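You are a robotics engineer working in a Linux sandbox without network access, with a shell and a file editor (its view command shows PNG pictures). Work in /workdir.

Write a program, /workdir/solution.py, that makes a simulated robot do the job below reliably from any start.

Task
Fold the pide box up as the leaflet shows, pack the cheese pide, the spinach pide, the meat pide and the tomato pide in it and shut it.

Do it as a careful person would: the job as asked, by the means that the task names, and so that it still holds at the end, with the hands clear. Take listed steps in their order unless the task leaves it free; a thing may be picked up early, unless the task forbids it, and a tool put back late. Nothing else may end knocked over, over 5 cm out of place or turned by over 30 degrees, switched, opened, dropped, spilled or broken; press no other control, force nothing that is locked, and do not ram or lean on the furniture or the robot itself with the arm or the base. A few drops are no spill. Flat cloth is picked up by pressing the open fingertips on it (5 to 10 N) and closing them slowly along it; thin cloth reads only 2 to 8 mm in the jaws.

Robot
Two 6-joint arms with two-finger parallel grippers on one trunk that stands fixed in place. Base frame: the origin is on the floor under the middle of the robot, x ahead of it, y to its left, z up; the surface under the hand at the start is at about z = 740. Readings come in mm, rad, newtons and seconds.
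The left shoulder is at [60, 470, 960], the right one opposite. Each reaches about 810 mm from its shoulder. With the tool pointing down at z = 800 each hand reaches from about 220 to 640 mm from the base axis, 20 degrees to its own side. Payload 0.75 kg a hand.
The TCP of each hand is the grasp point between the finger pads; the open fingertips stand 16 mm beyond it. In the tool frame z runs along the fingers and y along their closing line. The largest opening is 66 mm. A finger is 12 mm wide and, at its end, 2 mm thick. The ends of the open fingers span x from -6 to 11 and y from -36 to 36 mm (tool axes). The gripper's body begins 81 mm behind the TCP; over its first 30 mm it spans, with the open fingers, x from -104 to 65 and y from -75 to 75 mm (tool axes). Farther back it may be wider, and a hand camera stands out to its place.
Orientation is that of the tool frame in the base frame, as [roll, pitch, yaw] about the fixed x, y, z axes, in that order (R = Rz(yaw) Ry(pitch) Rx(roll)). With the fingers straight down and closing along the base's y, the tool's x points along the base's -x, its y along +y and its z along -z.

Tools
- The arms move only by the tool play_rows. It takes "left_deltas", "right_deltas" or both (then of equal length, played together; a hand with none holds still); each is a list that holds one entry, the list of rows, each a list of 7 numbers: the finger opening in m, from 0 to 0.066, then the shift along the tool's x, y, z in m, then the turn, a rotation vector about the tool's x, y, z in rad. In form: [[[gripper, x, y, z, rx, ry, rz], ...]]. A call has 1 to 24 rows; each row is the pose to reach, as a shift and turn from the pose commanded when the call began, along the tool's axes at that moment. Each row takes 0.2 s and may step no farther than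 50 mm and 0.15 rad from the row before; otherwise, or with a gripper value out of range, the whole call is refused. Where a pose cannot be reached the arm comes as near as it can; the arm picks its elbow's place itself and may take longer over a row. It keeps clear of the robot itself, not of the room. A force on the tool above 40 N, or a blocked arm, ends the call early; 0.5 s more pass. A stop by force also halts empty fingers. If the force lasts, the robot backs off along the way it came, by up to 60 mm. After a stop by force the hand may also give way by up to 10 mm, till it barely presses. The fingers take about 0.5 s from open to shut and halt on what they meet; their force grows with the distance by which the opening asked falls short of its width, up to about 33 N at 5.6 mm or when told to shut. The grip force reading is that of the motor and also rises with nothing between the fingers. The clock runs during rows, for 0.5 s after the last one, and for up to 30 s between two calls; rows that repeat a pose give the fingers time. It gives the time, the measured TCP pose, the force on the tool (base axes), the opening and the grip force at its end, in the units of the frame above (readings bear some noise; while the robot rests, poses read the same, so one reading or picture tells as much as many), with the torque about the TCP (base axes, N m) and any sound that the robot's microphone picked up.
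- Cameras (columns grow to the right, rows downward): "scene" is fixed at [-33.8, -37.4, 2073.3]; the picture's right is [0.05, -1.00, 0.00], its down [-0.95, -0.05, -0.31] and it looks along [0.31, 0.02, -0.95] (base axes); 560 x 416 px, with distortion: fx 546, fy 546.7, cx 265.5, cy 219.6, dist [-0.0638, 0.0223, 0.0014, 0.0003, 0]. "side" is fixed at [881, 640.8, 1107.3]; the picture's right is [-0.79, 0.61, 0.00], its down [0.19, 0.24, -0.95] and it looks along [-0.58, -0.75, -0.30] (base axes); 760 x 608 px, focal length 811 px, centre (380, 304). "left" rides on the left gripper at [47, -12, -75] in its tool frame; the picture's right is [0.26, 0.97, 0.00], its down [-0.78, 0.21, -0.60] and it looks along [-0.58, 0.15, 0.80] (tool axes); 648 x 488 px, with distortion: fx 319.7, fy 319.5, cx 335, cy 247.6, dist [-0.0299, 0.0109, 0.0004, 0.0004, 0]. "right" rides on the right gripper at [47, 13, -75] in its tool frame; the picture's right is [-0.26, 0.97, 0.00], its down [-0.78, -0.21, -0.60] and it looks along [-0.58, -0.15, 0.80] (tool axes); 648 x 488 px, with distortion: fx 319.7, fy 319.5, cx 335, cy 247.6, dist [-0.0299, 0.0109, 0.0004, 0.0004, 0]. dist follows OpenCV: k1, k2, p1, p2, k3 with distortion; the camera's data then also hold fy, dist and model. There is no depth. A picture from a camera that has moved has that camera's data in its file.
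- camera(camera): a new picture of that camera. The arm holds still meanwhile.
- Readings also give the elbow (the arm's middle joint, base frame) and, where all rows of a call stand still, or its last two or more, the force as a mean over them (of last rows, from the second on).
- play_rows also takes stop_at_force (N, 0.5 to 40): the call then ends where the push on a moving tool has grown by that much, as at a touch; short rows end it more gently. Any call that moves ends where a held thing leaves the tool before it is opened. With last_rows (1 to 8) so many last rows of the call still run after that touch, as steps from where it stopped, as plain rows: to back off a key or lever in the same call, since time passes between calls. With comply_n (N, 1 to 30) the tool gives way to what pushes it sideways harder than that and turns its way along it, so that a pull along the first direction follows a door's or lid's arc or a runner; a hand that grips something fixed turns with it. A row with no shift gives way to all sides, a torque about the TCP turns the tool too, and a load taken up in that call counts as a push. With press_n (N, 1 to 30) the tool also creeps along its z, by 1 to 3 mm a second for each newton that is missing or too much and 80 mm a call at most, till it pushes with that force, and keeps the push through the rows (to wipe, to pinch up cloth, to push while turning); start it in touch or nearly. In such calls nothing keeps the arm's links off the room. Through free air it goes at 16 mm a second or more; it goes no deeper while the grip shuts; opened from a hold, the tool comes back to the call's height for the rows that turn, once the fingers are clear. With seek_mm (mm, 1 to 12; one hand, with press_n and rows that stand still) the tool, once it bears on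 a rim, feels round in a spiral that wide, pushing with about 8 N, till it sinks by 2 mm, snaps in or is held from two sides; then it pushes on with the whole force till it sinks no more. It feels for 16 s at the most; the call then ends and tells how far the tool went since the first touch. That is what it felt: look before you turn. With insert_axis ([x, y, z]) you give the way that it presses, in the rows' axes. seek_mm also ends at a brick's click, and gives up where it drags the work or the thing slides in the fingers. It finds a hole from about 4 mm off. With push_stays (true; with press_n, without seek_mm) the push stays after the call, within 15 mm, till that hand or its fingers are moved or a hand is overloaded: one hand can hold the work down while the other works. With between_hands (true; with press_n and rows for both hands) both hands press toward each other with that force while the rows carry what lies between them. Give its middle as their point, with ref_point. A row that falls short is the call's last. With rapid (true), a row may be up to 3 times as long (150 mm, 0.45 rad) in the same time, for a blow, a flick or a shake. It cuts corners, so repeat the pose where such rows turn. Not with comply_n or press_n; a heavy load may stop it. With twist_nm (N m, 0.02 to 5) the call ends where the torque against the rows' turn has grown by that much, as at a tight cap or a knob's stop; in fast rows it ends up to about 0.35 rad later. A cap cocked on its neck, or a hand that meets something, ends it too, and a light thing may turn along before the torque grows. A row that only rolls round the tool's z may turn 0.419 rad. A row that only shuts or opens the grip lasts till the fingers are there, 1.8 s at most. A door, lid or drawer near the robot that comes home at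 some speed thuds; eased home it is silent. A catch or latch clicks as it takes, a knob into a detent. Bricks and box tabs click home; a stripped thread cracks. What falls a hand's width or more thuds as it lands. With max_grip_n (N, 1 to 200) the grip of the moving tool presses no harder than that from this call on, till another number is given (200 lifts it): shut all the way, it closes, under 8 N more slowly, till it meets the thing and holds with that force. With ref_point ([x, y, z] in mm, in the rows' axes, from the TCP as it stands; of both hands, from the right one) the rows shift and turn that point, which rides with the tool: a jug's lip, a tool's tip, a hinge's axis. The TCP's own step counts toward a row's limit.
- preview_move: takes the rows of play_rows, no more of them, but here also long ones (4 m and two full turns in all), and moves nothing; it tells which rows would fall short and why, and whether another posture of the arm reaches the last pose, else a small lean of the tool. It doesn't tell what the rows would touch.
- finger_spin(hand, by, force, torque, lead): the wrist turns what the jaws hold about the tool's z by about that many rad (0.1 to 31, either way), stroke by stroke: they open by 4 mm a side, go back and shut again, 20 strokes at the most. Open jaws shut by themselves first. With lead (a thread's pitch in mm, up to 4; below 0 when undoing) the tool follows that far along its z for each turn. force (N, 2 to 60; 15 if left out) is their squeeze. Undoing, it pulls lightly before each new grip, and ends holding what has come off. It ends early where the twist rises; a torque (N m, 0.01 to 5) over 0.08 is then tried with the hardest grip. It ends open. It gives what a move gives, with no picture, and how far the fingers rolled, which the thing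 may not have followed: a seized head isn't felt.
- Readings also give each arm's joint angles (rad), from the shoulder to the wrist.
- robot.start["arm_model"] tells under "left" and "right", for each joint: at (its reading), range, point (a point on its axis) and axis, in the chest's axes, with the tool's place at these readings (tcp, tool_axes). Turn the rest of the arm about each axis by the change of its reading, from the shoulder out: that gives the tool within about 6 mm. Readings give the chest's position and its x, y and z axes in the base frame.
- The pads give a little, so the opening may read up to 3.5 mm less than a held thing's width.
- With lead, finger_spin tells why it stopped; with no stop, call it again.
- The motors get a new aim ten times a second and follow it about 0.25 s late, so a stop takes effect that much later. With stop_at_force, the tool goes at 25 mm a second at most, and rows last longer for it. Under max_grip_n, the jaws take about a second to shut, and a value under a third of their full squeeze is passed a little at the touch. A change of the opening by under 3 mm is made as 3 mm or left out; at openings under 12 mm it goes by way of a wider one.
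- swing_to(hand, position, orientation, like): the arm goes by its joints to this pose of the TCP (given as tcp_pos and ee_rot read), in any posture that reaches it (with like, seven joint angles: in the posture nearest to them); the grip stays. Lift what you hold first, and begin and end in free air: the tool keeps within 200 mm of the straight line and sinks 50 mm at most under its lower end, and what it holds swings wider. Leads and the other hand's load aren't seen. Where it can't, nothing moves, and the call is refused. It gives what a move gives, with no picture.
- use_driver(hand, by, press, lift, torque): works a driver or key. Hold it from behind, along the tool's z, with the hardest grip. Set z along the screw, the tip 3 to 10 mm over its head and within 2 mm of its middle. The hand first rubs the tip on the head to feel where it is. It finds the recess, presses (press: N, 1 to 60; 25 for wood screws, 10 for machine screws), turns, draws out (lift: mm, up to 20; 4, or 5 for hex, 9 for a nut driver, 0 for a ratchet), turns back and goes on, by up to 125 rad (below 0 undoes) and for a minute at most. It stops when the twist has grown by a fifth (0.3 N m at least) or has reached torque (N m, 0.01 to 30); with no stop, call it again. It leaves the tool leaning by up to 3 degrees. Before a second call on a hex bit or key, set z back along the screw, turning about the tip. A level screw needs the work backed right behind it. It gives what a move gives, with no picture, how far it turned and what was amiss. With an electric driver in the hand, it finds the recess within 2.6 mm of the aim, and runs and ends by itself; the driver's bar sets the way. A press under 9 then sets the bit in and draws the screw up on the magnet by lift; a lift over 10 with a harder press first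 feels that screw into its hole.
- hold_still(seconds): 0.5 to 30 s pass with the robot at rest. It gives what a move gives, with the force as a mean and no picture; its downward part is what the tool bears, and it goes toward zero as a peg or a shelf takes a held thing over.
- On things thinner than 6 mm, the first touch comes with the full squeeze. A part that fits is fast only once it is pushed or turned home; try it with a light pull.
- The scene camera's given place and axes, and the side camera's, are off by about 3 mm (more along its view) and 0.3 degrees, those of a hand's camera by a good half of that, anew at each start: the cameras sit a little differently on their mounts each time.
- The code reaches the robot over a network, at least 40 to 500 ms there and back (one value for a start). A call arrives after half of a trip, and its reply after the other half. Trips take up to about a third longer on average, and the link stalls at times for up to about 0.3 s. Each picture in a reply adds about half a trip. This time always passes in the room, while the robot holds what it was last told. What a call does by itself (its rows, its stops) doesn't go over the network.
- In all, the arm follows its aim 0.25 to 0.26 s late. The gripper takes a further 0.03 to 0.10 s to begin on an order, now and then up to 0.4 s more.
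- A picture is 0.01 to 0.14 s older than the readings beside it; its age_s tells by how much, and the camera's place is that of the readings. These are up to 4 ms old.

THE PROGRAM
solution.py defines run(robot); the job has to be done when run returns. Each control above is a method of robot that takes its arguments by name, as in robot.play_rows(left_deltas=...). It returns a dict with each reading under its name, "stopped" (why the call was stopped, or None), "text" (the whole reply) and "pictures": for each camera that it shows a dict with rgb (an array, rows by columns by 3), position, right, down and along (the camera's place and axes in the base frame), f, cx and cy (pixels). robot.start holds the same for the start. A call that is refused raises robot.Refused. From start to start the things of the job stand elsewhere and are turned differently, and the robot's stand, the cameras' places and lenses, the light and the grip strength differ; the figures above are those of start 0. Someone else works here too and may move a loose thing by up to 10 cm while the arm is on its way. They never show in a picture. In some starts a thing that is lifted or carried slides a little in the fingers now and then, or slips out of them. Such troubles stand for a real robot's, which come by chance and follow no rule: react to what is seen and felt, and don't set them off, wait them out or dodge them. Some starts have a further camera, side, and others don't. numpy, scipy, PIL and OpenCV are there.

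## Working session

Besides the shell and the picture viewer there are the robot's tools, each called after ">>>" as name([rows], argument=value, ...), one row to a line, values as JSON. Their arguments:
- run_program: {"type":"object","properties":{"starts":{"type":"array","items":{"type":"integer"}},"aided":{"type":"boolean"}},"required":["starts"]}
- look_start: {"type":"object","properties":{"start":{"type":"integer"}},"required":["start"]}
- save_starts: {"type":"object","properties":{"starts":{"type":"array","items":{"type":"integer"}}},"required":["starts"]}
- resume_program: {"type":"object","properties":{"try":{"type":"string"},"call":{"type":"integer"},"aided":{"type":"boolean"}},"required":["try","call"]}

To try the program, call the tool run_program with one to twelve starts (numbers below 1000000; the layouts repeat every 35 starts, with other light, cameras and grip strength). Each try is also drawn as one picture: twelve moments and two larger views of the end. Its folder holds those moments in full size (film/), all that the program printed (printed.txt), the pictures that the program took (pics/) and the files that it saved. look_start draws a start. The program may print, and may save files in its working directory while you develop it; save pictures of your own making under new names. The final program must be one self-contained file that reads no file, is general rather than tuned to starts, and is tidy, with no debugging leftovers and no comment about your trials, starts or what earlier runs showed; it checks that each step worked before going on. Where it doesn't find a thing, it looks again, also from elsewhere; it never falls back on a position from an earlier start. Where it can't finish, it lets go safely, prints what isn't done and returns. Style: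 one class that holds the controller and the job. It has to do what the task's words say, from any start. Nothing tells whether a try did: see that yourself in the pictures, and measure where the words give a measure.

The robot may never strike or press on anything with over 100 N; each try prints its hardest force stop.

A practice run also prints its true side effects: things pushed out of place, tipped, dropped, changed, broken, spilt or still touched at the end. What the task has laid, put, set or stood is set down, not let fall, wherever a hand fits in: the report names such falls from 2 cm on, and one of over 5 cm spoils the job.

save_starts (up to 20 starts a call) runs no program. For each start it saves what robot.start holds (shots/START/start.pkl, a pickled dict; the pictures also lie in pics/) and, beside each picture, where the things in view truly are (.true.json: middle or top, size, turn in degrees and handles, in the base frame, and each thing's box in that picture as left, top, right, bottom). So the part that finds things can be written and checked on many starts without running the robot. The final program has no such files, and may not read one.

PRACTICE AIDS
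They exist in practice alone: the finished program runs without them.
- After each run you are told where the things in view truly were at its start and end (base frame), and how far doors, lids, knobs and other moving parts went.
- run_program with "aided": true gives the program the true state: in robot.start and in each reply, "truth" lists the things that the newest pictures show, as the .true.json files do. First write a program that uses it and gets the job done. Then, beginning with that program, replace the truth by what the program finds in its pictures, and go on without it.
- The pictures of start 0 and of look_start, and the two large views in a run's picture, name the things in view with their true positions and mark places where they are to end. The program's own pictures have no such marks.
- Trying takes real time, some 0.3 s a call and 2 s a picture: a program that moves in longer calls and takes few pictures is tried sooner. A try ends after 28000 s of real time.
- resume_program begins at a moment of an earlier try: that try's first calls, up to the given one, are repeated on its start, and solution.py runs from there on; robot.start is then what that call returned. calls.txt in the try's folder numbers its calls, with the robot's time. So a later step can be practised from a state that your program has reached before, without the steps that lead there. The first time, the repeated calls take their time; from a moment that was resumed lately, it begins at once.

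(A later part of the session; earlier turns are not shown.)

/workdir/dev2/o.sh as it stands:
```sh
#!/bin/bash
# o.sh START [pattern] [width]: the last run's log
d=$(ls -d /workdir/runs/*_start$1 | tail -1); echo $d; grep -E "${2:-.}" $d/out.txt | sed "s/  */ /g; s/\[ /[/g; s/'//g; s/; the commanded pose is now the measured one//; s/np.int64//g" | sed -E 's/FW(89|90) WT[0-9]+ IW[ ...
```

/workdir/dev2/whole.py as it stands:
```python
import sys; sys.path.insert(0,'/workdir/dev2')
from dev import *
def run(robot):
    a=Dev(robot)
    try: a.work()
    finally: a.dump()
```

```bash
cd /workdir/dev2; ./o.sh 14 . 175 | grep -v "grip \|high\|at pide" | head -120
```

```text
/workdir/runs/078_start14
[360 727s] swept [0. -3. 0.]
[362 733s] swept [0. 0. 0.]
[363 733s] see right ok 176/1 tip [-70. 3.8 149.3] moved [0. 0.1 -0.3] box [325.7 -14.3 -0. ] err [5.3 2.6 0.8] BW34 LID4 FLAP66 nbe82 nw85 fbe85 fw94 | true BW36 nbe85 nw93
[363 733s] pide cheese right 0.87 floor 743 [402.7 -8.3 0. ] in box [77. 6.1 0. ] err [8.7 2.7 1. ] ([743.0, 765.0], 0)
[363 733s] pide spinach right 0.93 floor 743 [249.7 -6.3 0. ] in box [-76. 7.9 0. ] err [6.7 1.7 0. ] ([743.0, 764.0], 0)
[363 733s] pide meat right 0.11 floor 743 [425.7 -56.3 0. ] in box [100. -41.9 0. ] err [-197.3 23.7 -1. ] ([752.0, 773.0], 0)
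[363 733s] pide tomato right 0.11 floor 743 [425.7 -56.3 0. ] in box [100. -41.9 0. ] err [-196.3 177.7 4. ] ([752.0, 773.0], 0)
[365 740s] pide meat scene 0.75 floor 752 [631. -77. 4.] in box [305.3 -62.5 4. ] err [8. 3. 3.] ([752.0, 773.0], 0)
[365 740s] pide meat scene 0.63 floor 752 [630. -225. -6.] in box [304.4 -210.5 -6. ] err [7. -145. -7.] ([752.0, 773.0], 0)
[365 740s] bare 0.19230769230769232
[366 744s] lost command right [-3.8 -11.5 24.6 3.5 -9.4 -4.6]
[367 744s] pide meat right 0.88 floor 752 [633. -71. 3.] in box [307.3 -56.5 3. ] err [10. 9. 2.] ([752.0, 773.0], 0)
[369 746s] pide meat right 0.85 floor 752 [633.2 -69.4 3. ] in box [307.6 -54.9 3. ] err [10.2 10.6 2. ] ([752.0, 773.0], 0)
[371 748s] pide meat right 0.85 floor 752 [633.5 -68.9 3. ] in box [307.8 -54.4 3. ] err [10.5 11.1 2. ] ([752.0, 773.0], 0)
[372 750s] CHECK right reach 0.70 line [25, 34, 886, 797, 781, 766]
[373 751s] CHECK right reach 0.70 line [25, 34, 886, 797, 781, 766]
[374 752s] CHECK right reach 0.70 line [25, 34, 886, 797, 781, 773]
[375 755s] has pide right tip [310. -55.5 19.6] err [2.1 -0.3 -0.2] rot [0. -0.5 -0.1] F [4.6 3.4 -1.5] gap 39.2
[375 755s] 2.0
[376 758s] swivelled right tip [300.6 -78.2 20.8] err [-0.8 -0.7 -0.2] rot [-0. 0.4 0.1] F [2.3 2.1 -0.2] gap 38.2
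[376 758s] turned -32.92814023751319
[378 764s] lost command right [1.2 12.3 -19.5 -0.7 0.6 -0.4]
[379 764s] pide meat scene 0.77 floor 752 [622. -99. -32.] in box [296.4 -84.5 -32. ] err [6. 3. 3.] ([752.0, 773.0], 0)
[379 764s] pide meat scene 0.64 floor 752 [630. -227. -6.] in box [304.4 -212.5 -6. ] err [14. -125. 29.] ([752.0, 773.0], 0)
[379 764s] bare 0.2692307692307692
[380 768s] lost command right [0. -11.7 35.1 5. -14.5 -3.6]
[381 768s] pide meat right 0.90 floor 752 [625. -93. -34.] in box [299.3 -78.5 -34. ] err [9. 9. 1.] ([752.0, 773.0], 0)
[383 770s] pide meat right 0.91 floor 752 [625.2 -93.1 -34. ] in box [299.6 -78.7 -34. ] err [9.2 8.9 1. ] ([752.0, 773.0], 0)
[385 772s] pide meat right 0.89 floor 752 [625.1 -94.2 -34. ] in box [299.5 -79.8 -34. ] err [9.1 7.8 1. ] ([752.0, 773.0], 0)
[388 778s] has pide right tip [300. -79.3 16. ] err [0.3 -0.1 -1.8] rot [0.1 0.2 0. ] F [3.3 2.3 0.8] gap 34.2
[388 778s] 4.9
[389 781s] lost command right [-1.2 15.2 -30. 0. 15.9 3.5]
[389 781s] lifted right tip [302. -78.1 82.3] err [2.2 1.1 0. ] rot [0.1 0.1 0. ] F [-1.4 -0.5 -1.5] gap 34.2
[390 781s] peek right [320.7 -16.7 -0.8] FLAP55 fbe84 fw92 
[394 787s] swept [0. -3. 0.]
[396 794s] set down right tip [-4.1 5.5 8.1] err [0.9 -1.3 -0. ] rot [0.1 -0.1 0. ] F [-0.2 -1.2 -0.7] gap 34.2
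[397 794s] true cheese [73.3 6.8 14. ] yaw 0 tilt 0 box [320.6 -16.7 -0.8]
[397 794s] true spinach [-77.7 7.6 13. ] yaw 1 tilt 0 box [320.6 -16.7 -0.8]
[397 794s] true meat [-5.6 3.7 16. ] yaw 1 tilt 2 box [320.6 -16.7 -0.8]
[401 803s] swept [0. 0. 0.]
[402 803s] see right ok 180/0 tip [-71.3 -0.1 150. ] moved [-0.2 -0. 0.3] box [325.8 -14.2 -0. ] err [5.4 2.6 0.8] BW34 LID4 FLAP66 nbe82 nw85 fbe85 fw94 | true BW36 nbe85 nw9
[402 803s] pide cheese right 0.87 floor 743 [402.8 -8.2 0. ] in box [77. 6. 0.] err [8.8 2.8 1. ] ([743.0, 765.0], 0)
[402 803s] pide spinach right 0.94 floor 743 [248.8 -6.2 0. ] in box [-77. 8. 0.] err [5.8 1.8 0. ] ([743.0, 764.0], 0)
[402 803s] pide meat right 0.82 floor 743 [322.8 -11.2 -1. ] in box [-3. 3. -1.] err [7.8 2.8 1. ] ([743.0, 764.0], 0)
[402 803s] pide tomato right 0.40 floor 743 [322.8 -11.2 -1. ] in box [-3. 3. -1.] err [-299.2 222.8 3. ] ([752.0, 773.0], 0)
[404 810s] swept [0. -3. 0.]
[405 816s] lost command right [2.6 -12.7 20.1 1.1 -8.4 5.4]
[406 816s] swept [0. 0. 0.]
[407 816s] see right ok 184/0 tip [-73.7 -0.5 151.5] moved [-0.2 0. -0.1] box [325.9 -14.2 -0. ] err [5.5 2.6 0.8] BW34 LID4 FLAP66 nbe82 nw85 fbe85 fw94 | true BW36 nbe85 nw9
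[407 816s] pide cheese right 0.87 floor 743 [402.9 -7.2 0. ] in box [77. 7. 0.] err [8.9 3.8 1. ] ([743.0, 765.0], 0)
[407 816s] pide spinach right 0.94 floor 743 [248.9 -6.2 0. ] in box [-77. 8. 0.] err [5.9 1.8 0. ] ([743.0, 764.0], 0)
[407 816s] pide meat right 0.83 floor 743 [322.9 -11.2 -2. ] in box [-3. 3. -2.] err [7.9 2.8 0. ] ([743.0, 764.0], 0)
[407 816s] pide tomato right 0.41 floor 743 [322.9 -11.2 -1. ] in box [-3. 3. -1.] err [-299.1 222.8 3. ] ([752.0, 773.0], 0)
[407 816s] MARK pack the tomato pide 407
[409 822s] swept [0. -3. 0.]
[411 828s] swept [0. -3. 0.]
[413 834s] on wall right tip [-0.4 -81.4 51.8] err [-0.4 0.5 -0.3] rot [0.4 -0.1 0.1] F [-2.8 -3.6 17.1] gap 0.0
[417 847s] lid down left tip [-1.2 44.9 83.6] err [-1.3 -5.8 2.9] rot [-0.9 0.1 0.3] F [0.2 1.6 3.5] gap 65.9
[418 847s] peek scene [320.9 -16.4 -0.7] FW91 WT86 IW93 BW90 LID50 FLAP55 nbe90 fbe90 
[419 849s] lid down left tip [-1.5 38.9 69.8] err [-1.5 -4.7 0.7] rot [-0.6 0.1 -0. ] F [0.1 0.2 2. ] gap 59.0
[420 849s] peek scene [321. -16.3 -0.7] FW91 WT86 IW93 BW90 LID66 FLAP55 nbe90 fbe90 
[420 849s] MARK lid down 420
[422 856s] flap pushed right tip [0.6 -70.6 56. ] err [0.6 1.2 -1.2] rot [0.2 -0.2 -0.1] F [0.1 -2. 0.4] gap 0.0
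[423 856s] peek scene [320.9 -16.9 -0.7] BW89 LID68 FLAP103 nbe90 fbe90 
[424 860s] flap in right tip [0.4 -73.2 48. ] err [0.4 -1.2 -1. ] rot [0.1 -0.2 0.1] F [-0.5 -3.4 -3.3] gap 0.0
[424 860s] flap in left tip [-1.5 34.5 66.1] err [-1.5 -5.4 6.8] rot [-1.1 -0.1 0.1] F [0.6 2.2 16.4] gap 63.0
[425 860s] peek scene [321. -16.6 -0.7] BW90 LID71 FLAP99 nbe90 fbe90 
[427 865s] SETBACK shut the lid the flap has not gone in
[432 874s] lost command left [5.8 -9.5 14.5 -8.2 -1.5 7.6]
[432 874s] lost command right [-21.2 -9.1 13.1 5.4 1.2 -20.4]
[433 874s] swept [0. -9. 0.]
[434 874s] judge [(507), (-275), (-213), (487), (251)]
[434 874s] see scene ok 493/3 box [324.8 -20.1 0.6] err [4.2 43.8 1.5] BW53 LID40 FLAP66 nbe82 nw85 fbe85 fw94 | true LID41 FLAP57 nw93 fw92
[434 874s] judge [(510), (-236), (359), (401), (296)]
[434 874s] see scene ok 496/3 box [324.8 -20.2 0.6] err [4.2 43.7 1.6] BW53 LID40 FLAP66 nbe82 nw85 fbe85 fw94 | true LID41 FLAP57 nw93 fw92
[434 874s] MARK setback 434 434
[436 879s] swept [0. -3. 0.]
[437 886s] lost command right [10.5 -2.2 -13.6 -1.3 -14.3 2.3]
[438 886s] swept [0. -3. 0.]
[440 891s] on wall right tip [-1.6 -81.8 51.9] err [-1.5 0.2 -0.2] rot [0.3 -0.1 0.6] F [-0.9 -2.7 15.6] gap 0.0
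[443 900s] lid down left tip [-0.5 46.5 81.9] err [-0.5 -4.2 1.5] rot [-0.4 0.3 -0. ] F [0.2 0.5 2.6] gap 65.9
[444 900s] peek scene [321.4 -24.7 -0.9] BW81 LID62 FLAP57 nbe89 fbe89 
[445 902s] lid down left tip [-1.1 40.1 69.1] err [-1.1 -3.7 0.1] rot [-0.4 0.4 -0. ] F [-0.6 -1.3 1.6] gap 58.7
[446 902s] peek scene [321.4 -24.7 -1. ] BW86 LID71 FLAP57 nbe89 fbe89 
[446 902s] MARK lid down 446
[448 910s] flap pushed right tip [1.1 -70.8 57.2] err [1.1 1.1 0. ] rot [0.2 0.2 -0.1] F [1. -1.3 -0.8] gap 0.0
[449 910s] peek scene [321.7 -24.5 -1. ] BW87 LID71 FLAP102 nbe89 fbe89 
[450 914s] flap in right tip [-1.1 -72.2 46.9] err [-1. -0.2 -2.1] rot [0. 0.3 0.2] F [0.6 -2.8 -0.6] gap 0.0
[450 914s] flap in left tip [-1.6 36.7 61.2] err [-1.4 -3.5 2.4] rot [-0.4 0.2 -0.3] F [0.7 0.5 15.3] gap 62.6
[451 914s] peek scene [321.6 -24.4 -1.1] BW86 LID80 FLAP102 nbe89 fbe89 
[453 919s] guide out left tip [-1.6 33.4 62.7] err [0.1 -3.8 1.6] rot [-0.3 0.2 -0.3] F [0.8 0.1 2.2] gap 61.6
[454 919s] peek scene [321.7 -25.7 -1.1] BW88 LID77 FLAP58 nbe90 fbe90 fw91 
[457 926s] lost command left [-0.5 9. -14.3 -5.7 12. 4.9]
[458 935s] pressed right tip [1.1 -82.2 54.4] err [1. -1.2 2.3] rot [-0.2 -0.2 0.1] F [0.1 -2.4 21.3] gap 19.8
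[459 935s] peek scene [321.5 -25.2 -1. ] BW87 LID91 FLAP6 nbe89 fbe89 
[462 941s] judge [(-160), (483), (458)]
[462 941s] see scene ok 485/1 box [324.9 -20.7 0.4] err [4. 36.2 7.7] BW52 LID55 FLAP90 nbe82 nw89 fbe85 fw91 | true LID54 FLAP27 nw92
[462 941s] SETBACK shut the lid it has sprung open
[467 948s] lost command left [15. -7.2 -0.3 2.1 2.2 14.7]
[468 948s] swept [0. -3. 0.]
[469 948s] judge [(489), (-278), (475), (468), (-251)]
[469 948s] see scene ok 471/1 box [324.8 -20.8 0.5] err [3.9 36.1 7.8] BW52 LID55 FLAP90 nbe82 nw88 ffe88 fbe85 fw91 | true LID54 FLAP27 nw92
[469 948s] judge [(497), (-244), (279), (477), (361)]
[469 948s] see scene ok 479/1 box [324.9 -20.8 0.5] err [3.9 36.1 7.8] BW52 LID56 FLAP90 nbe82 nw87 ffe88 fbe85 fw91 | true LID54 FLAP27 nw92
[469 948s] MARK setback 469 469
[471 952s] swept [0. -3. 0.]
[473 959s] swept [0. -3. 0.]
[475 964s] on wall right tip [-0. -80.8 52.3] err [0. 1.2 0.3] rot [0.1 -0. 0.2] F [1.3 -0.1 12.6] gap 0.0
[478 972s] lid down left tip [1.9 57.7 84.8] err [1.6 -1.1 5. ] rot [-0.8 0.2 0.5] F [-0.7 4.7 6.4] gap 65.9
[479 972s] peek scene [324.2 -30.3 -2.3] FW91 WT86 IW93 BW76 LID57 FLAP27 nbe89 fbe119 
[480 975s] lid down left tip [-1.6 40.8 69.8] err [-1.8 -2.6 0.5] rot [-0.6 0.4 0.3] F [0.5 0. 0.1] gap 59.4
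[481 975s] peek scene [324.4 -30.1 -2.2] FW91 WT86 IW93 BW84 LID70 FLAP27 nbe89 fbe89 
[481 975s] MARK lid down 481
[483 982s] flap pushed right tip [2.8 -73.9 53.8] err [2.9 -1.9 -3.3] rot [-0.4 0.5 -0.6] F [1.1 -3.2 -2.4] gap 0.0
[484 982s] peek scene [326.3 -30.7 -1.7] BW86 LID65 FLAP98 nbe89 fbe89 
[485 986s] flap in right tip [1.2 -73.4 47.5] err [1.3 -1.4 -1.5] rot [-0.1 0.3 -0.3] F [0.2 -4.6 -2.9] gap 0.0
[485 986s] flap in left tip [-1.4 37. 65.3] err [-1.6 -3. 6.1] rot [-0.8 0.3 0.4] F [0.8 3.3 17.3] gap 63.0
[486 986s] peek scene [325.9 -31.4 -1.9] BW85 LID74 FLAP102 nbe89 fbe89 
[488 991s] SETBACK shut the lid the flap has not gone in
```

```bash
cd /workdir/runs; for d in 068* 069* 07[0-8]*; do grep -A1 -E "(lid down|flap in|guide out) left" $d/out.txt | grep -v "^--" | python3 -c "
import sys,re
L=sys.stdin.read().split('\n'); out=[]
for a,b in zip(L,L[1:]):
    m=re.search(r'(lid down|flap in|guide out) left tip \[([^\]]*)\].*F \[([^\]]*)\]',a); bw=re.search(r'BW(\d+) LID(\d+)( FLAP\d+)?',b)
    if m and bw and 'peek' in b:
        s=int(bw[1])+int(bw[2]); z=float(m[2].split()[2])
        if s>150: out.append(f'{m[1][0]}{s} z{z:.1f}({z-68.5+.82*(s-158):+.1f}) F{float(m[3].split()[2]):.0f}')
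if out: print('$d',' | '.join(out))
"; done
```

```text
068_start1 l151 z77.9(+3.7) F12 | l151 z78.6(+4.4) F12 | l159 z69.6(+1.9) F1 | f177 z57.0(+4.1) F4
068_start3 l157 z68.9(-0.4) F2 | f176 z54.1(+0.4) F3
068_start5 l156 z68.4(-1.7) F2 | f170 z57.5(-1.2) F5
068_start7 l156 z69.5(-0.6) F2 | f167 z60.0(-1.1) F4
068_start8 l157 z68.8(-0.5) F4 | f167 z60.6(-0.5) F8
070_start3 l159 z65.6(-2.1) F2 | f174 z54.7(-0.7) F13 | g183 z48.4(+0.4) F9
071_start1 l156 z71.7(+1.6) F5 | f160 z68.1(+1.2) F18 | g162 z67.1(+1.9) F22
072_start1 l156 z71.8(+1.7) F1 | f173 z58.0(+1.8) F10 | g174 z57.0(+1.6) F3
077_start11 l159 z66.6(-1.1) F2 | f177 z52.9(-0.0) F12 | g180 z49.8(-0.7) F3
077_start12 l155 z69.6(-1.4) F2 | f161 z65.0(-1.0) F19 | l158 z68.8(+0.3) F1 | f175 z54.9(+0.3) F8 | g177 z52.0(-0.9) F3
077_start13 l158 z68.2(-0.3) F2 | f182 z49.0(+0.2) F6 | g182 z47.9(-0.9) F4
077_start14 l156 z68.9(-1.2) F1 | f166 z61.1(-0.8) F17 | g164 z63.4(-0.2) F2 | l155 z69.3(-1.7) F2 | f158 z65.3(-3.2) F21
077_start15 l158 z67.5(-1.0) F2 | f175 z53.5(-1.1) F10 | g178 z51.1(-1.0) F4
078_start14 l156 z69.8(-0.3) F2 | f161 z66.1(+0.1) F16 | l157 z69.1(-0.2) F2 | f166 z61.2(-0.7) F15 | g165 z62.7(-0.1) F2 | l154 z69.8(-2.0) F0 | f159 z65.3(-2.4) F17
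```

```bash
cd /workdir/dev2; wc -l geo.py eyes.py arms.py job.py dev.py whole.py; cat geo.py
```

```text
  334 geo.py
  283 eyes.py
  207 arms.py
  888 job.py
   88 dev.py
    6 whole.py
 1806 total
import re
from collections import namedtuple
from contextlib import suppress

import cv2
import numpy as np
from scipy.ndimage import map_coordinates
from scipy.spatial.transform import Rotation

HANDS = ('left', 'right')
NEAR, FAR = -1, 1
TABLE = 740.0
CARD = 2.9
UP = np.array([0.0, 0.0, 1.0])
DOWN = np.diag([-1.0, 1.0, -1.0])
NO_LOAD = np.zeros(6)


def vec(*values):
    return np.array(values, float)


def unit(v):
    return v / np.linalg.norm(v, axis=-1, keepdims=True)


def turn(vector):
    return cv2.Rodrigues(np.asarray(vector, float))[0]


def rotvec(matrix):
    return Rotation.from_matrix(matrix).as_rotvec()


def about(axis, degrees):
    return turn(np.eye(3)['xyz'.index(axis)] * np.radians(degrees))


def cos_sin(degrees):
    return np.cos(np.radians(degrees)), np.sin(np.radians(degrees))


def steps(first, last, size):
    return np.linspace(first, last, int(np.ceil(abs(last - first) / size)) + 1)[1:]


def tilted(tilt, lean=0, roll=0):
    """Tool axes with the wrist tilted toward -Y and leaned toward +X, after a roll from closing along Y."""
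    return about('x', tilt) @ about('y', lean) @ about('z', roll) @ DOWN


def aligned(closing, back):
    """Tool axes that close along one direction, with the wrist as nearly as may be in another."""
    y = unit(np.array(closing, float))
    z = -unit(back - (back @ y) * y)
    return np.c_[np.cross(y, z), y, z]


# The arms

SHOULDER = {'left': vec(60, 470, 960), 'right': vec(60, -470, 960)}
JOINT_SIGN = {'left': vec(-1, 1, 1, -1, 1, -1), 'right': vec(1, 1, 1, 1, 1, 1)}
UPPER_ARM, FOREARM, WRIST = vec(59.55, 0, 300), 300.0, 199.7
STIFFNESS = vec(170, 280, 330, 60, 150, 15)
FRICTION = vec(0.15, 0.7, 1.2, 0.18, 0.35, 0.02)
STRAIGHTEST, JOINT_LIMITS = 0.62, vec(3.02, 1.21, 3.05, 3.02, 2.18, 3.02)
LOST_COMMAND = np.diag(vec(5, 5, 5, 15, 15, 15) / 1000) ** 2
TIP = vec(4.5, 0, 15.5)
FINGER_EDGE = np.array([(-14.12, 3.27, -25), (-0.65, -0.23, 14.83), (9.51, -0.08, 14.83), (15.45, 12.98, -15)])
STAND = np.array([(-300, -620, 766), (181, 620, 841)])


def gripper_balls(opening):
    """Balls that cover the gripper, in its own axes."""
    balls = [(vec(-80, 0, -118), 36), (vec(55, 0, -85), 16), (vec(30, 0, -92), 12)]
    for k in (-1, 1):
        balls += [(vec(3.5 - depth / 9, k * (opening / 2 + 1 + depth / 5), 13 - depth), 6 + depth * 0.37)
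                  for depth in range(0, 70, 10)]
        balls += [(vec(-8, k * y, -88), 28) for y in (10, max(30, opening / 2 + 20))]
    return balls


def links(hand, q):
    """Tool position and axes, and each joint's axis and place."""
    waist = turn([0, 0, q[0]])
    upper = waist @ turn([0, q[1], 0])
    fore = upper @ turn([0, q[2], 0])
    rolled = fore @ turn([0, 0, q[3]])
    tool = rolled @ turn([0, q[4], 0]) @ turn([0, 0, q[5]])
    shoulder = SHOULDER[hand]
    elbow = shoulder + upper @ UPPER_ARM
    wrist = elbow + fore[:, 2] * FOREARM
    axes = np.array([UP, waist[:, 1], waist[:, 1], fore[:, 2], rolled[:, 1], tool[:, 2]])
    return wrist + tool[:, 2] * WRIST, tool, axes, np.array([shoulder, shoulder, elbow, wrist, wrist, wrist])


def forward(hand, q):
    return links(hand, q)[:2]


def inverse(hand, position, tool, straightest=0.0):
    """Joint angles for a tool pose, or for the nearest one that does not straighten the elbow too far."""
    wrist = position - tool[:, 2] * WRIST - SHOULDER[hand]
    upper, crook = np.linalg.norm(UPPER_ARM), np.arctan2(UPPER_ARM[0], UPPER_ARM[2])
    bend = np.arccos(np.clip((wrist @ wrist - upper ** 2 - FOREARM ** 2) / (2 * upper * FOREARM), -1, 1))
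    bend, waist = max(bend, straightest - crook), np.arctan2(wrist[1], wrist[0])
    lift = (np.arctan2(np.hypot(*wrist[:2]), wrist[2]) - crook
            - np.arctan2(FOREARM * np.sin(bend), upper + FOREARM * np.cos(bend)))
    rest = (turn([0, 0, waist]) @ turn([0, lift + bend + crook, 0])).T @ tool
    return vec(waist, lift, bend + crook, np.arctan2(rest[1, 2], rest[0, 2]),
               np.arccos(np.clip(rest[2, 2], -1, 1)), (np.arctan2(rest[2, 1], -rest[2, 0]) + 2.9) % (2 * np.pi) - 2.9)


def jacobian(hand, q):
    position, _, axes, places = links(hand, q)
    return np.vstack([np.cross(axes, position - places).T / 1000, axes.T])


def nudged(hand, q, position, tool):
    """The joint angles near q that give a pose near q's."""
    now, axes = forward(hand, q)
    miss = np.r_[(position - now) / 200, rotvec(tool @ axes.T)]
    slope = jacobian(hand, q) * vec(5, 5, 5, 1, 1, 1)[:, None]
    return q + np.linalg.solve(slope.T @ slope + 0.01 * np.eye(6), slope.T @ miss)


def slack(hand, q):
    """How far each joint sags, and how far it trails its command through friction."""
    _, tool, axes, (shoulder, _, elbow, wrist, *_) = links(hand, q)
    weights = ((0.2 * shoulder + 0.8 * elbow, 7.85), ((elbow + wrist) / 2, 8.83), (wrist + tool[:, 2] * 80, 8.83))
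    torque = sum(np.cross(place - shoulder, -weight * UP) @ axes[1] for place, weight in weights) / 1000
    return vec(0, 2.17 * torque - 9, 0.5, 0, 1, 0) / 1000, vec(2.8, 6.9 + 1.71 * abs(torque), 7.8, 2.5, 4.7, 2.5) / 1000


# The blank. Its frame: origin under the middle of the base, X away from the robot, Y toward the lid.

def named(side, part):
    return ('near ' if side == NEAR else 'far ') + part


def cut_blank():
    """Each panel's parent, a point on its crease, the crease's axis, and its outline when flat."""
    def whole(*half):
        return list(half) + [(-x, y) for x, y in reversed(half)]

    panels = {
        'base': (None, (0, 0), (0, 0), whole((111.5, -86.5), (111.5, 86.7))),
        'front wall': ('base', (0, -86.5), (-1, 0), whole((113.6, -134.4), (113.6, -86.5))),
        'wall top': ('front wall', (0, -134.4), (-1, 0), whole((110, -141.2), (110, -134.4))),
        'inner wall': ('wall top', (0, -141.2), (-1, 0), whole((106, -187), (109.3, -141.2))),
        'back wall': ('base', (0, 86.7), (1, 0), whole((110.3, 86.7), (110.3, 134.7))),
        'lid': ('back wall', (0, 134.7), (1, 0), whole((107, 134.7), (108.5, 297.7))),
        'flap': ('lid', (0, 297.7), (1, 0), whole((103.7, 297.7), (92.3, 337.5))),
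    }
    for side in (NEAR, FAR):
        wall = named(side, 'side')
        for part, parent, point, axis, outline in (
                ('side', 'base', (111.5, 0), (0, -side), [(111.5, -83.1), (159.6, -83.1), (159.6, 83.1), (111.5, 83.1)]),
                ('front ear', wall, (0, -83.1), (-1, 0),
                 [(115, -142.6), (146.3, -142.6), (157.7, -121.7), (157.7, -83.1), (115, -83.1)]),
                ('back ear', wall, (0, 83.3), (1, 0),
                 [(113.3, 83.3), (157.3, 83.3), (157.3, 116.7), (147, 137.3), (113.3, 137.3)]),
                ('wing', 'lid', (107, 0), (0, -side),
                 [(107, 140.7), (115, 142.7), (123.3, 148.3), (132.3, 158.3), (139.7, 170), (146, 184.3),
                  (146.3, 276.3), (107, 290.7)])):
            panels[named(side, part)] = (parent, (side * point[0], point[1]), axis,
                                         [(side * x, y) for x, y in outline[::side]])
    return {name: (parent, vec(*point, CARD / 2), vec(*axis, 0), np.array(outline, float))
            for name, (parent, point, axis, outline) in panels.items()}


PANELS = cut_blank()
CREASES = list(PANELS)[1:]


def placed(panel, folds):
    """Shift and turn that take a panel from the flat blank to where these fold angles put it."""
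    parent, point, axis, _ = PANELS[panel]
    if parent is None:
        return np.zeros(3), np.eye(3)
    shift, axes = placed(parent, folds)
    fold = turn(np.radians(folds.get(panel, 0)) * axis)
    return shift + axes @ (point - fold @ point), axes @ fold


def spot(panel, folds, x, y, above=0.0):
    """Where a point of a panel's middle plane is, or a point above its inner face."""
    shift, axes = placed(panel, folds)
    return shift + axes @ vec(x, y, CARD / 2 + above)


def extent(panel):
    """For a panel whose crease runs along X: the crease's Y, the way the panel points, and its free edge's Y."""
    crease, outline = PANELS[panel][1][1], PANELS['inner wall' if panel == 'wall top' else panel][3]
    way = int(np.sign(crease))
    return crease, way, way * np.max(way * outline[:, 1])


def hemmed(wall, hem):
    """Fold angles of the front wall and of the two creases over which its inner wall rolls."""
    top = np.interp(hem, (0, 110, 145, 180), (0, 9, 20, 63))
    return {'front wall': wall, 'wall top': top, 'inner wall': hem - top}


def bent(panel, angle):
    """Fold angles when a panel is lifted by its edge to this angle with the table."""
    if panel == 'flap':
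        return {'back wall': max(0, angle - 18), panel: min(angle, 18)}
    wall = max(0, 0.85 * (angle - 15))
    return hemmed(wall, angle - wall) if panel == 'inner wall' else {panel: angle}


def sprung(peak):
    """The angle to which a crease springs back after it has been folded so far."""
    return 0.57 * (peak - 11)


def along_outline(outline, spacing, margin):
    """Points along the sides of a chain of corners, and the direction of the side at each."""
    points, directions = [], []
    for a, b in zip(outline, outline[1:]):
        length = np.linalg.norm(b - a)
        for distance in np.arange(margin, length - margin, spacing):
            points.append(a + (b - a) * distance / length)
            directions.append((b - a) / length)
    return np.array(points), np.array(directions)


def rim_samples():
    """Points round every panel: panel number, place on the flat blank and outward direction."""
    found = []
    for number, (name, (_, _, _, outline)) in enumerate(PANELS.items()):
        points, directions = along_outline(np.vstack([outline, outline[:1]]), 4, 2.5)
        for (x, y), (dx, dy) in zip(points, directions):
            on_tab = name == 'inner wall' and dx > 0.9 and 40 < abs(x) < 83
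            if not on_tab:
                found.append((number, x, y, CARD / 2, dy, -dx, 0))
    found = np.array(found)
    return found[:, 0].astype(int), found[:, 1:4], found[:, 4:]


RIM_PANEL, RIM_POINT, RIM_OUTWARD = rim_samples()


# The cameras. A view is a camera's axes (right, down, along) and its place.

TINTS = np.arange(-0.3, 0.42, 0.01)
CARD_OVER_TABLE = 0.29


def project(picture, view, points):
    local = (points - view[1]) @ view[0]
    x, y = (local[..., i] / np.maximum(local[..., 2], 1) for i in (0, 1))
    k1, k2, p1, p2, _ = picture.get('dist', np.zeros(5))
    r2 = np.minimum(x * x + y * y, 4)
    scale = 1 + k1 * r2 + k2 * r2 * r2
    x, y = x * scale + 2 * p1 * x * y + p2 * (r2 + 2 * x * x), y * scale + p1 * (r2 + 2 * y * y) + 2 * p2 * x * y
    return np.stack([picture['f'] * x + picture['cx'], picture.get('fy', picture['f']) * y + picture['cy']], -1)


def rays(picture, view, pixels):
    lens = np.array([[picture['f'], 0, picture['cx']], [0, picture.get('fy', picture['f']), picture['cy']], [0, 0, 1]])
    flat = cv2.undistortPoints(np.reshape(pixels, (-1, 1, 2)).astype(float), lens,
                               vec(*picture.get('dist', np.zeros(5)))).reshape(-1, 2)
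    return np.c_[flat, np.ones(len(flat))] @ view[0].T


def at_height(picture, view, pixels, z):
    direction = rays(picture, view, pixels)
    return view[1] + direction * ((z - view[1][2]) / np.minimum(direction[:, 2], -1e-3))[:, None]


def told_view(picture):
    left, _, right = np.linalg.svd(np.array([picture['right'], picture['down'], picture['along']], float).T)
    return left @ right, vec(*picture['position'])


def sample(image, pixels, outside=0.0):
    return map_coordinates(image, [pixels[..., 1], pixels[..., 0]], order=1, cval=outside)


def peak_of(response, offsets):
    """For each row of responses, the offset of its strongest peak, and that peak's height."""
    top, best = response.max(1), response.argmax(1)
    near = np.abs(np.arange(response.shape[1]) - best[:, None]) < 5
    weight = np.clip(response - 0.6 * top[:, None], 0, None) * near
    return weight @ offsets / (weight.sum(1) + 1e-9), top


# What is estimated: errors of the joint readings (lasting, and of the present posture), of the cameras' mounts,
# the blank's place and turn, and its fold angles.

OFFSET = {'left': slice(0, 6), 'right': slice(6, 12)}
DRIFT = {'left': slice(12, 18), 'right': slice(18, 24)}
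MOUNT = {'left': slice(24, 30), 'right': slice(30, 36), 'scene': slice(36, 42)}
BOX = slice(42, 45)
FOLD = {name: 45 + i for i, name in enumerate(CREASES)}
STATES = 45 + len(CREASES)
DRIFT_SIZE = vec(1, 2, 2, 2, 3, 2) / 1000


# The pides in the order of packing, each with the hues between which its filling's colour sets in and fades out.
# A hue is the direction, in degrees, of (log red/green, log green/blue). Under glare it does not tell meat from tomato.

FILLINGS = {'cheese': (60, 68, 82, 88), 'spinach': (74, 86, 125, 140), 'meat': (-40, -20, 42, 49), 'tomato': (-40, -20, 42, 49)}
SATURATION, LIKENESS = (0.22, 0.32), 0.31
CRUST_HUE = 55
TABLE_COLOUR = vec(-0.1, 0.06)
FILLING_SIZE, PIDE_SIZE = vec(104, 23, 11), vec(124, 42, 22)
BOARD = 752.0

# A hand, its axes and fingertips' place in a pide's frame, and how far it is tilted along the pide and turned out of square.
Grip = namedtuple('Grip', 'hand tool tip tilt skew')


# The job. Places of the blank are x, y and turn in degrees.

ATTEMPTS = 4
BARE_TABLE = (225, 465)
WITHIN_REACH = ((500, 0), (280, 500))
WORK_MIDDLE = vec(330, -30, 8)
WORK_PLACE = {FAR: vec(308, -90, 3), NEAR: vec(345, -80, 4.5)}
REAR_WORK_PLACE = vec(332, -15, 0)
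PARKED = {'left': (vec(270, 440, 1020), DOWN, 66), 'right': (vec(270, -400, 980), DOWN, 66)}
SIGN = {'left': -1, 'right': 1}
GRIPPED = 35
SURVEY = ((290, 0, 190, 15, 15, -20), (330, 30, 130, 30, 0, -60), (270, 0, 110, 5, 25, 15), (350, -10, 100, 35, -10, -30))
NIPS = ((0.6, 0), (0.1, 0), (0.6, -2.5), (1.2, 2.5))
SLOTS = {'cheese': (30, 76), 'spinach': (-10, -76), 'meat': (-5, 33), 'tomato': (-21, -21)}
SHUT, SPRUNG_OPEN = {'back wall': 89, 'lid': 90}, {'back wall': 50, 'lid': 43}


def apart(place, other):
    return np.abs((place - other) * (1, 1, 3)).max()
```

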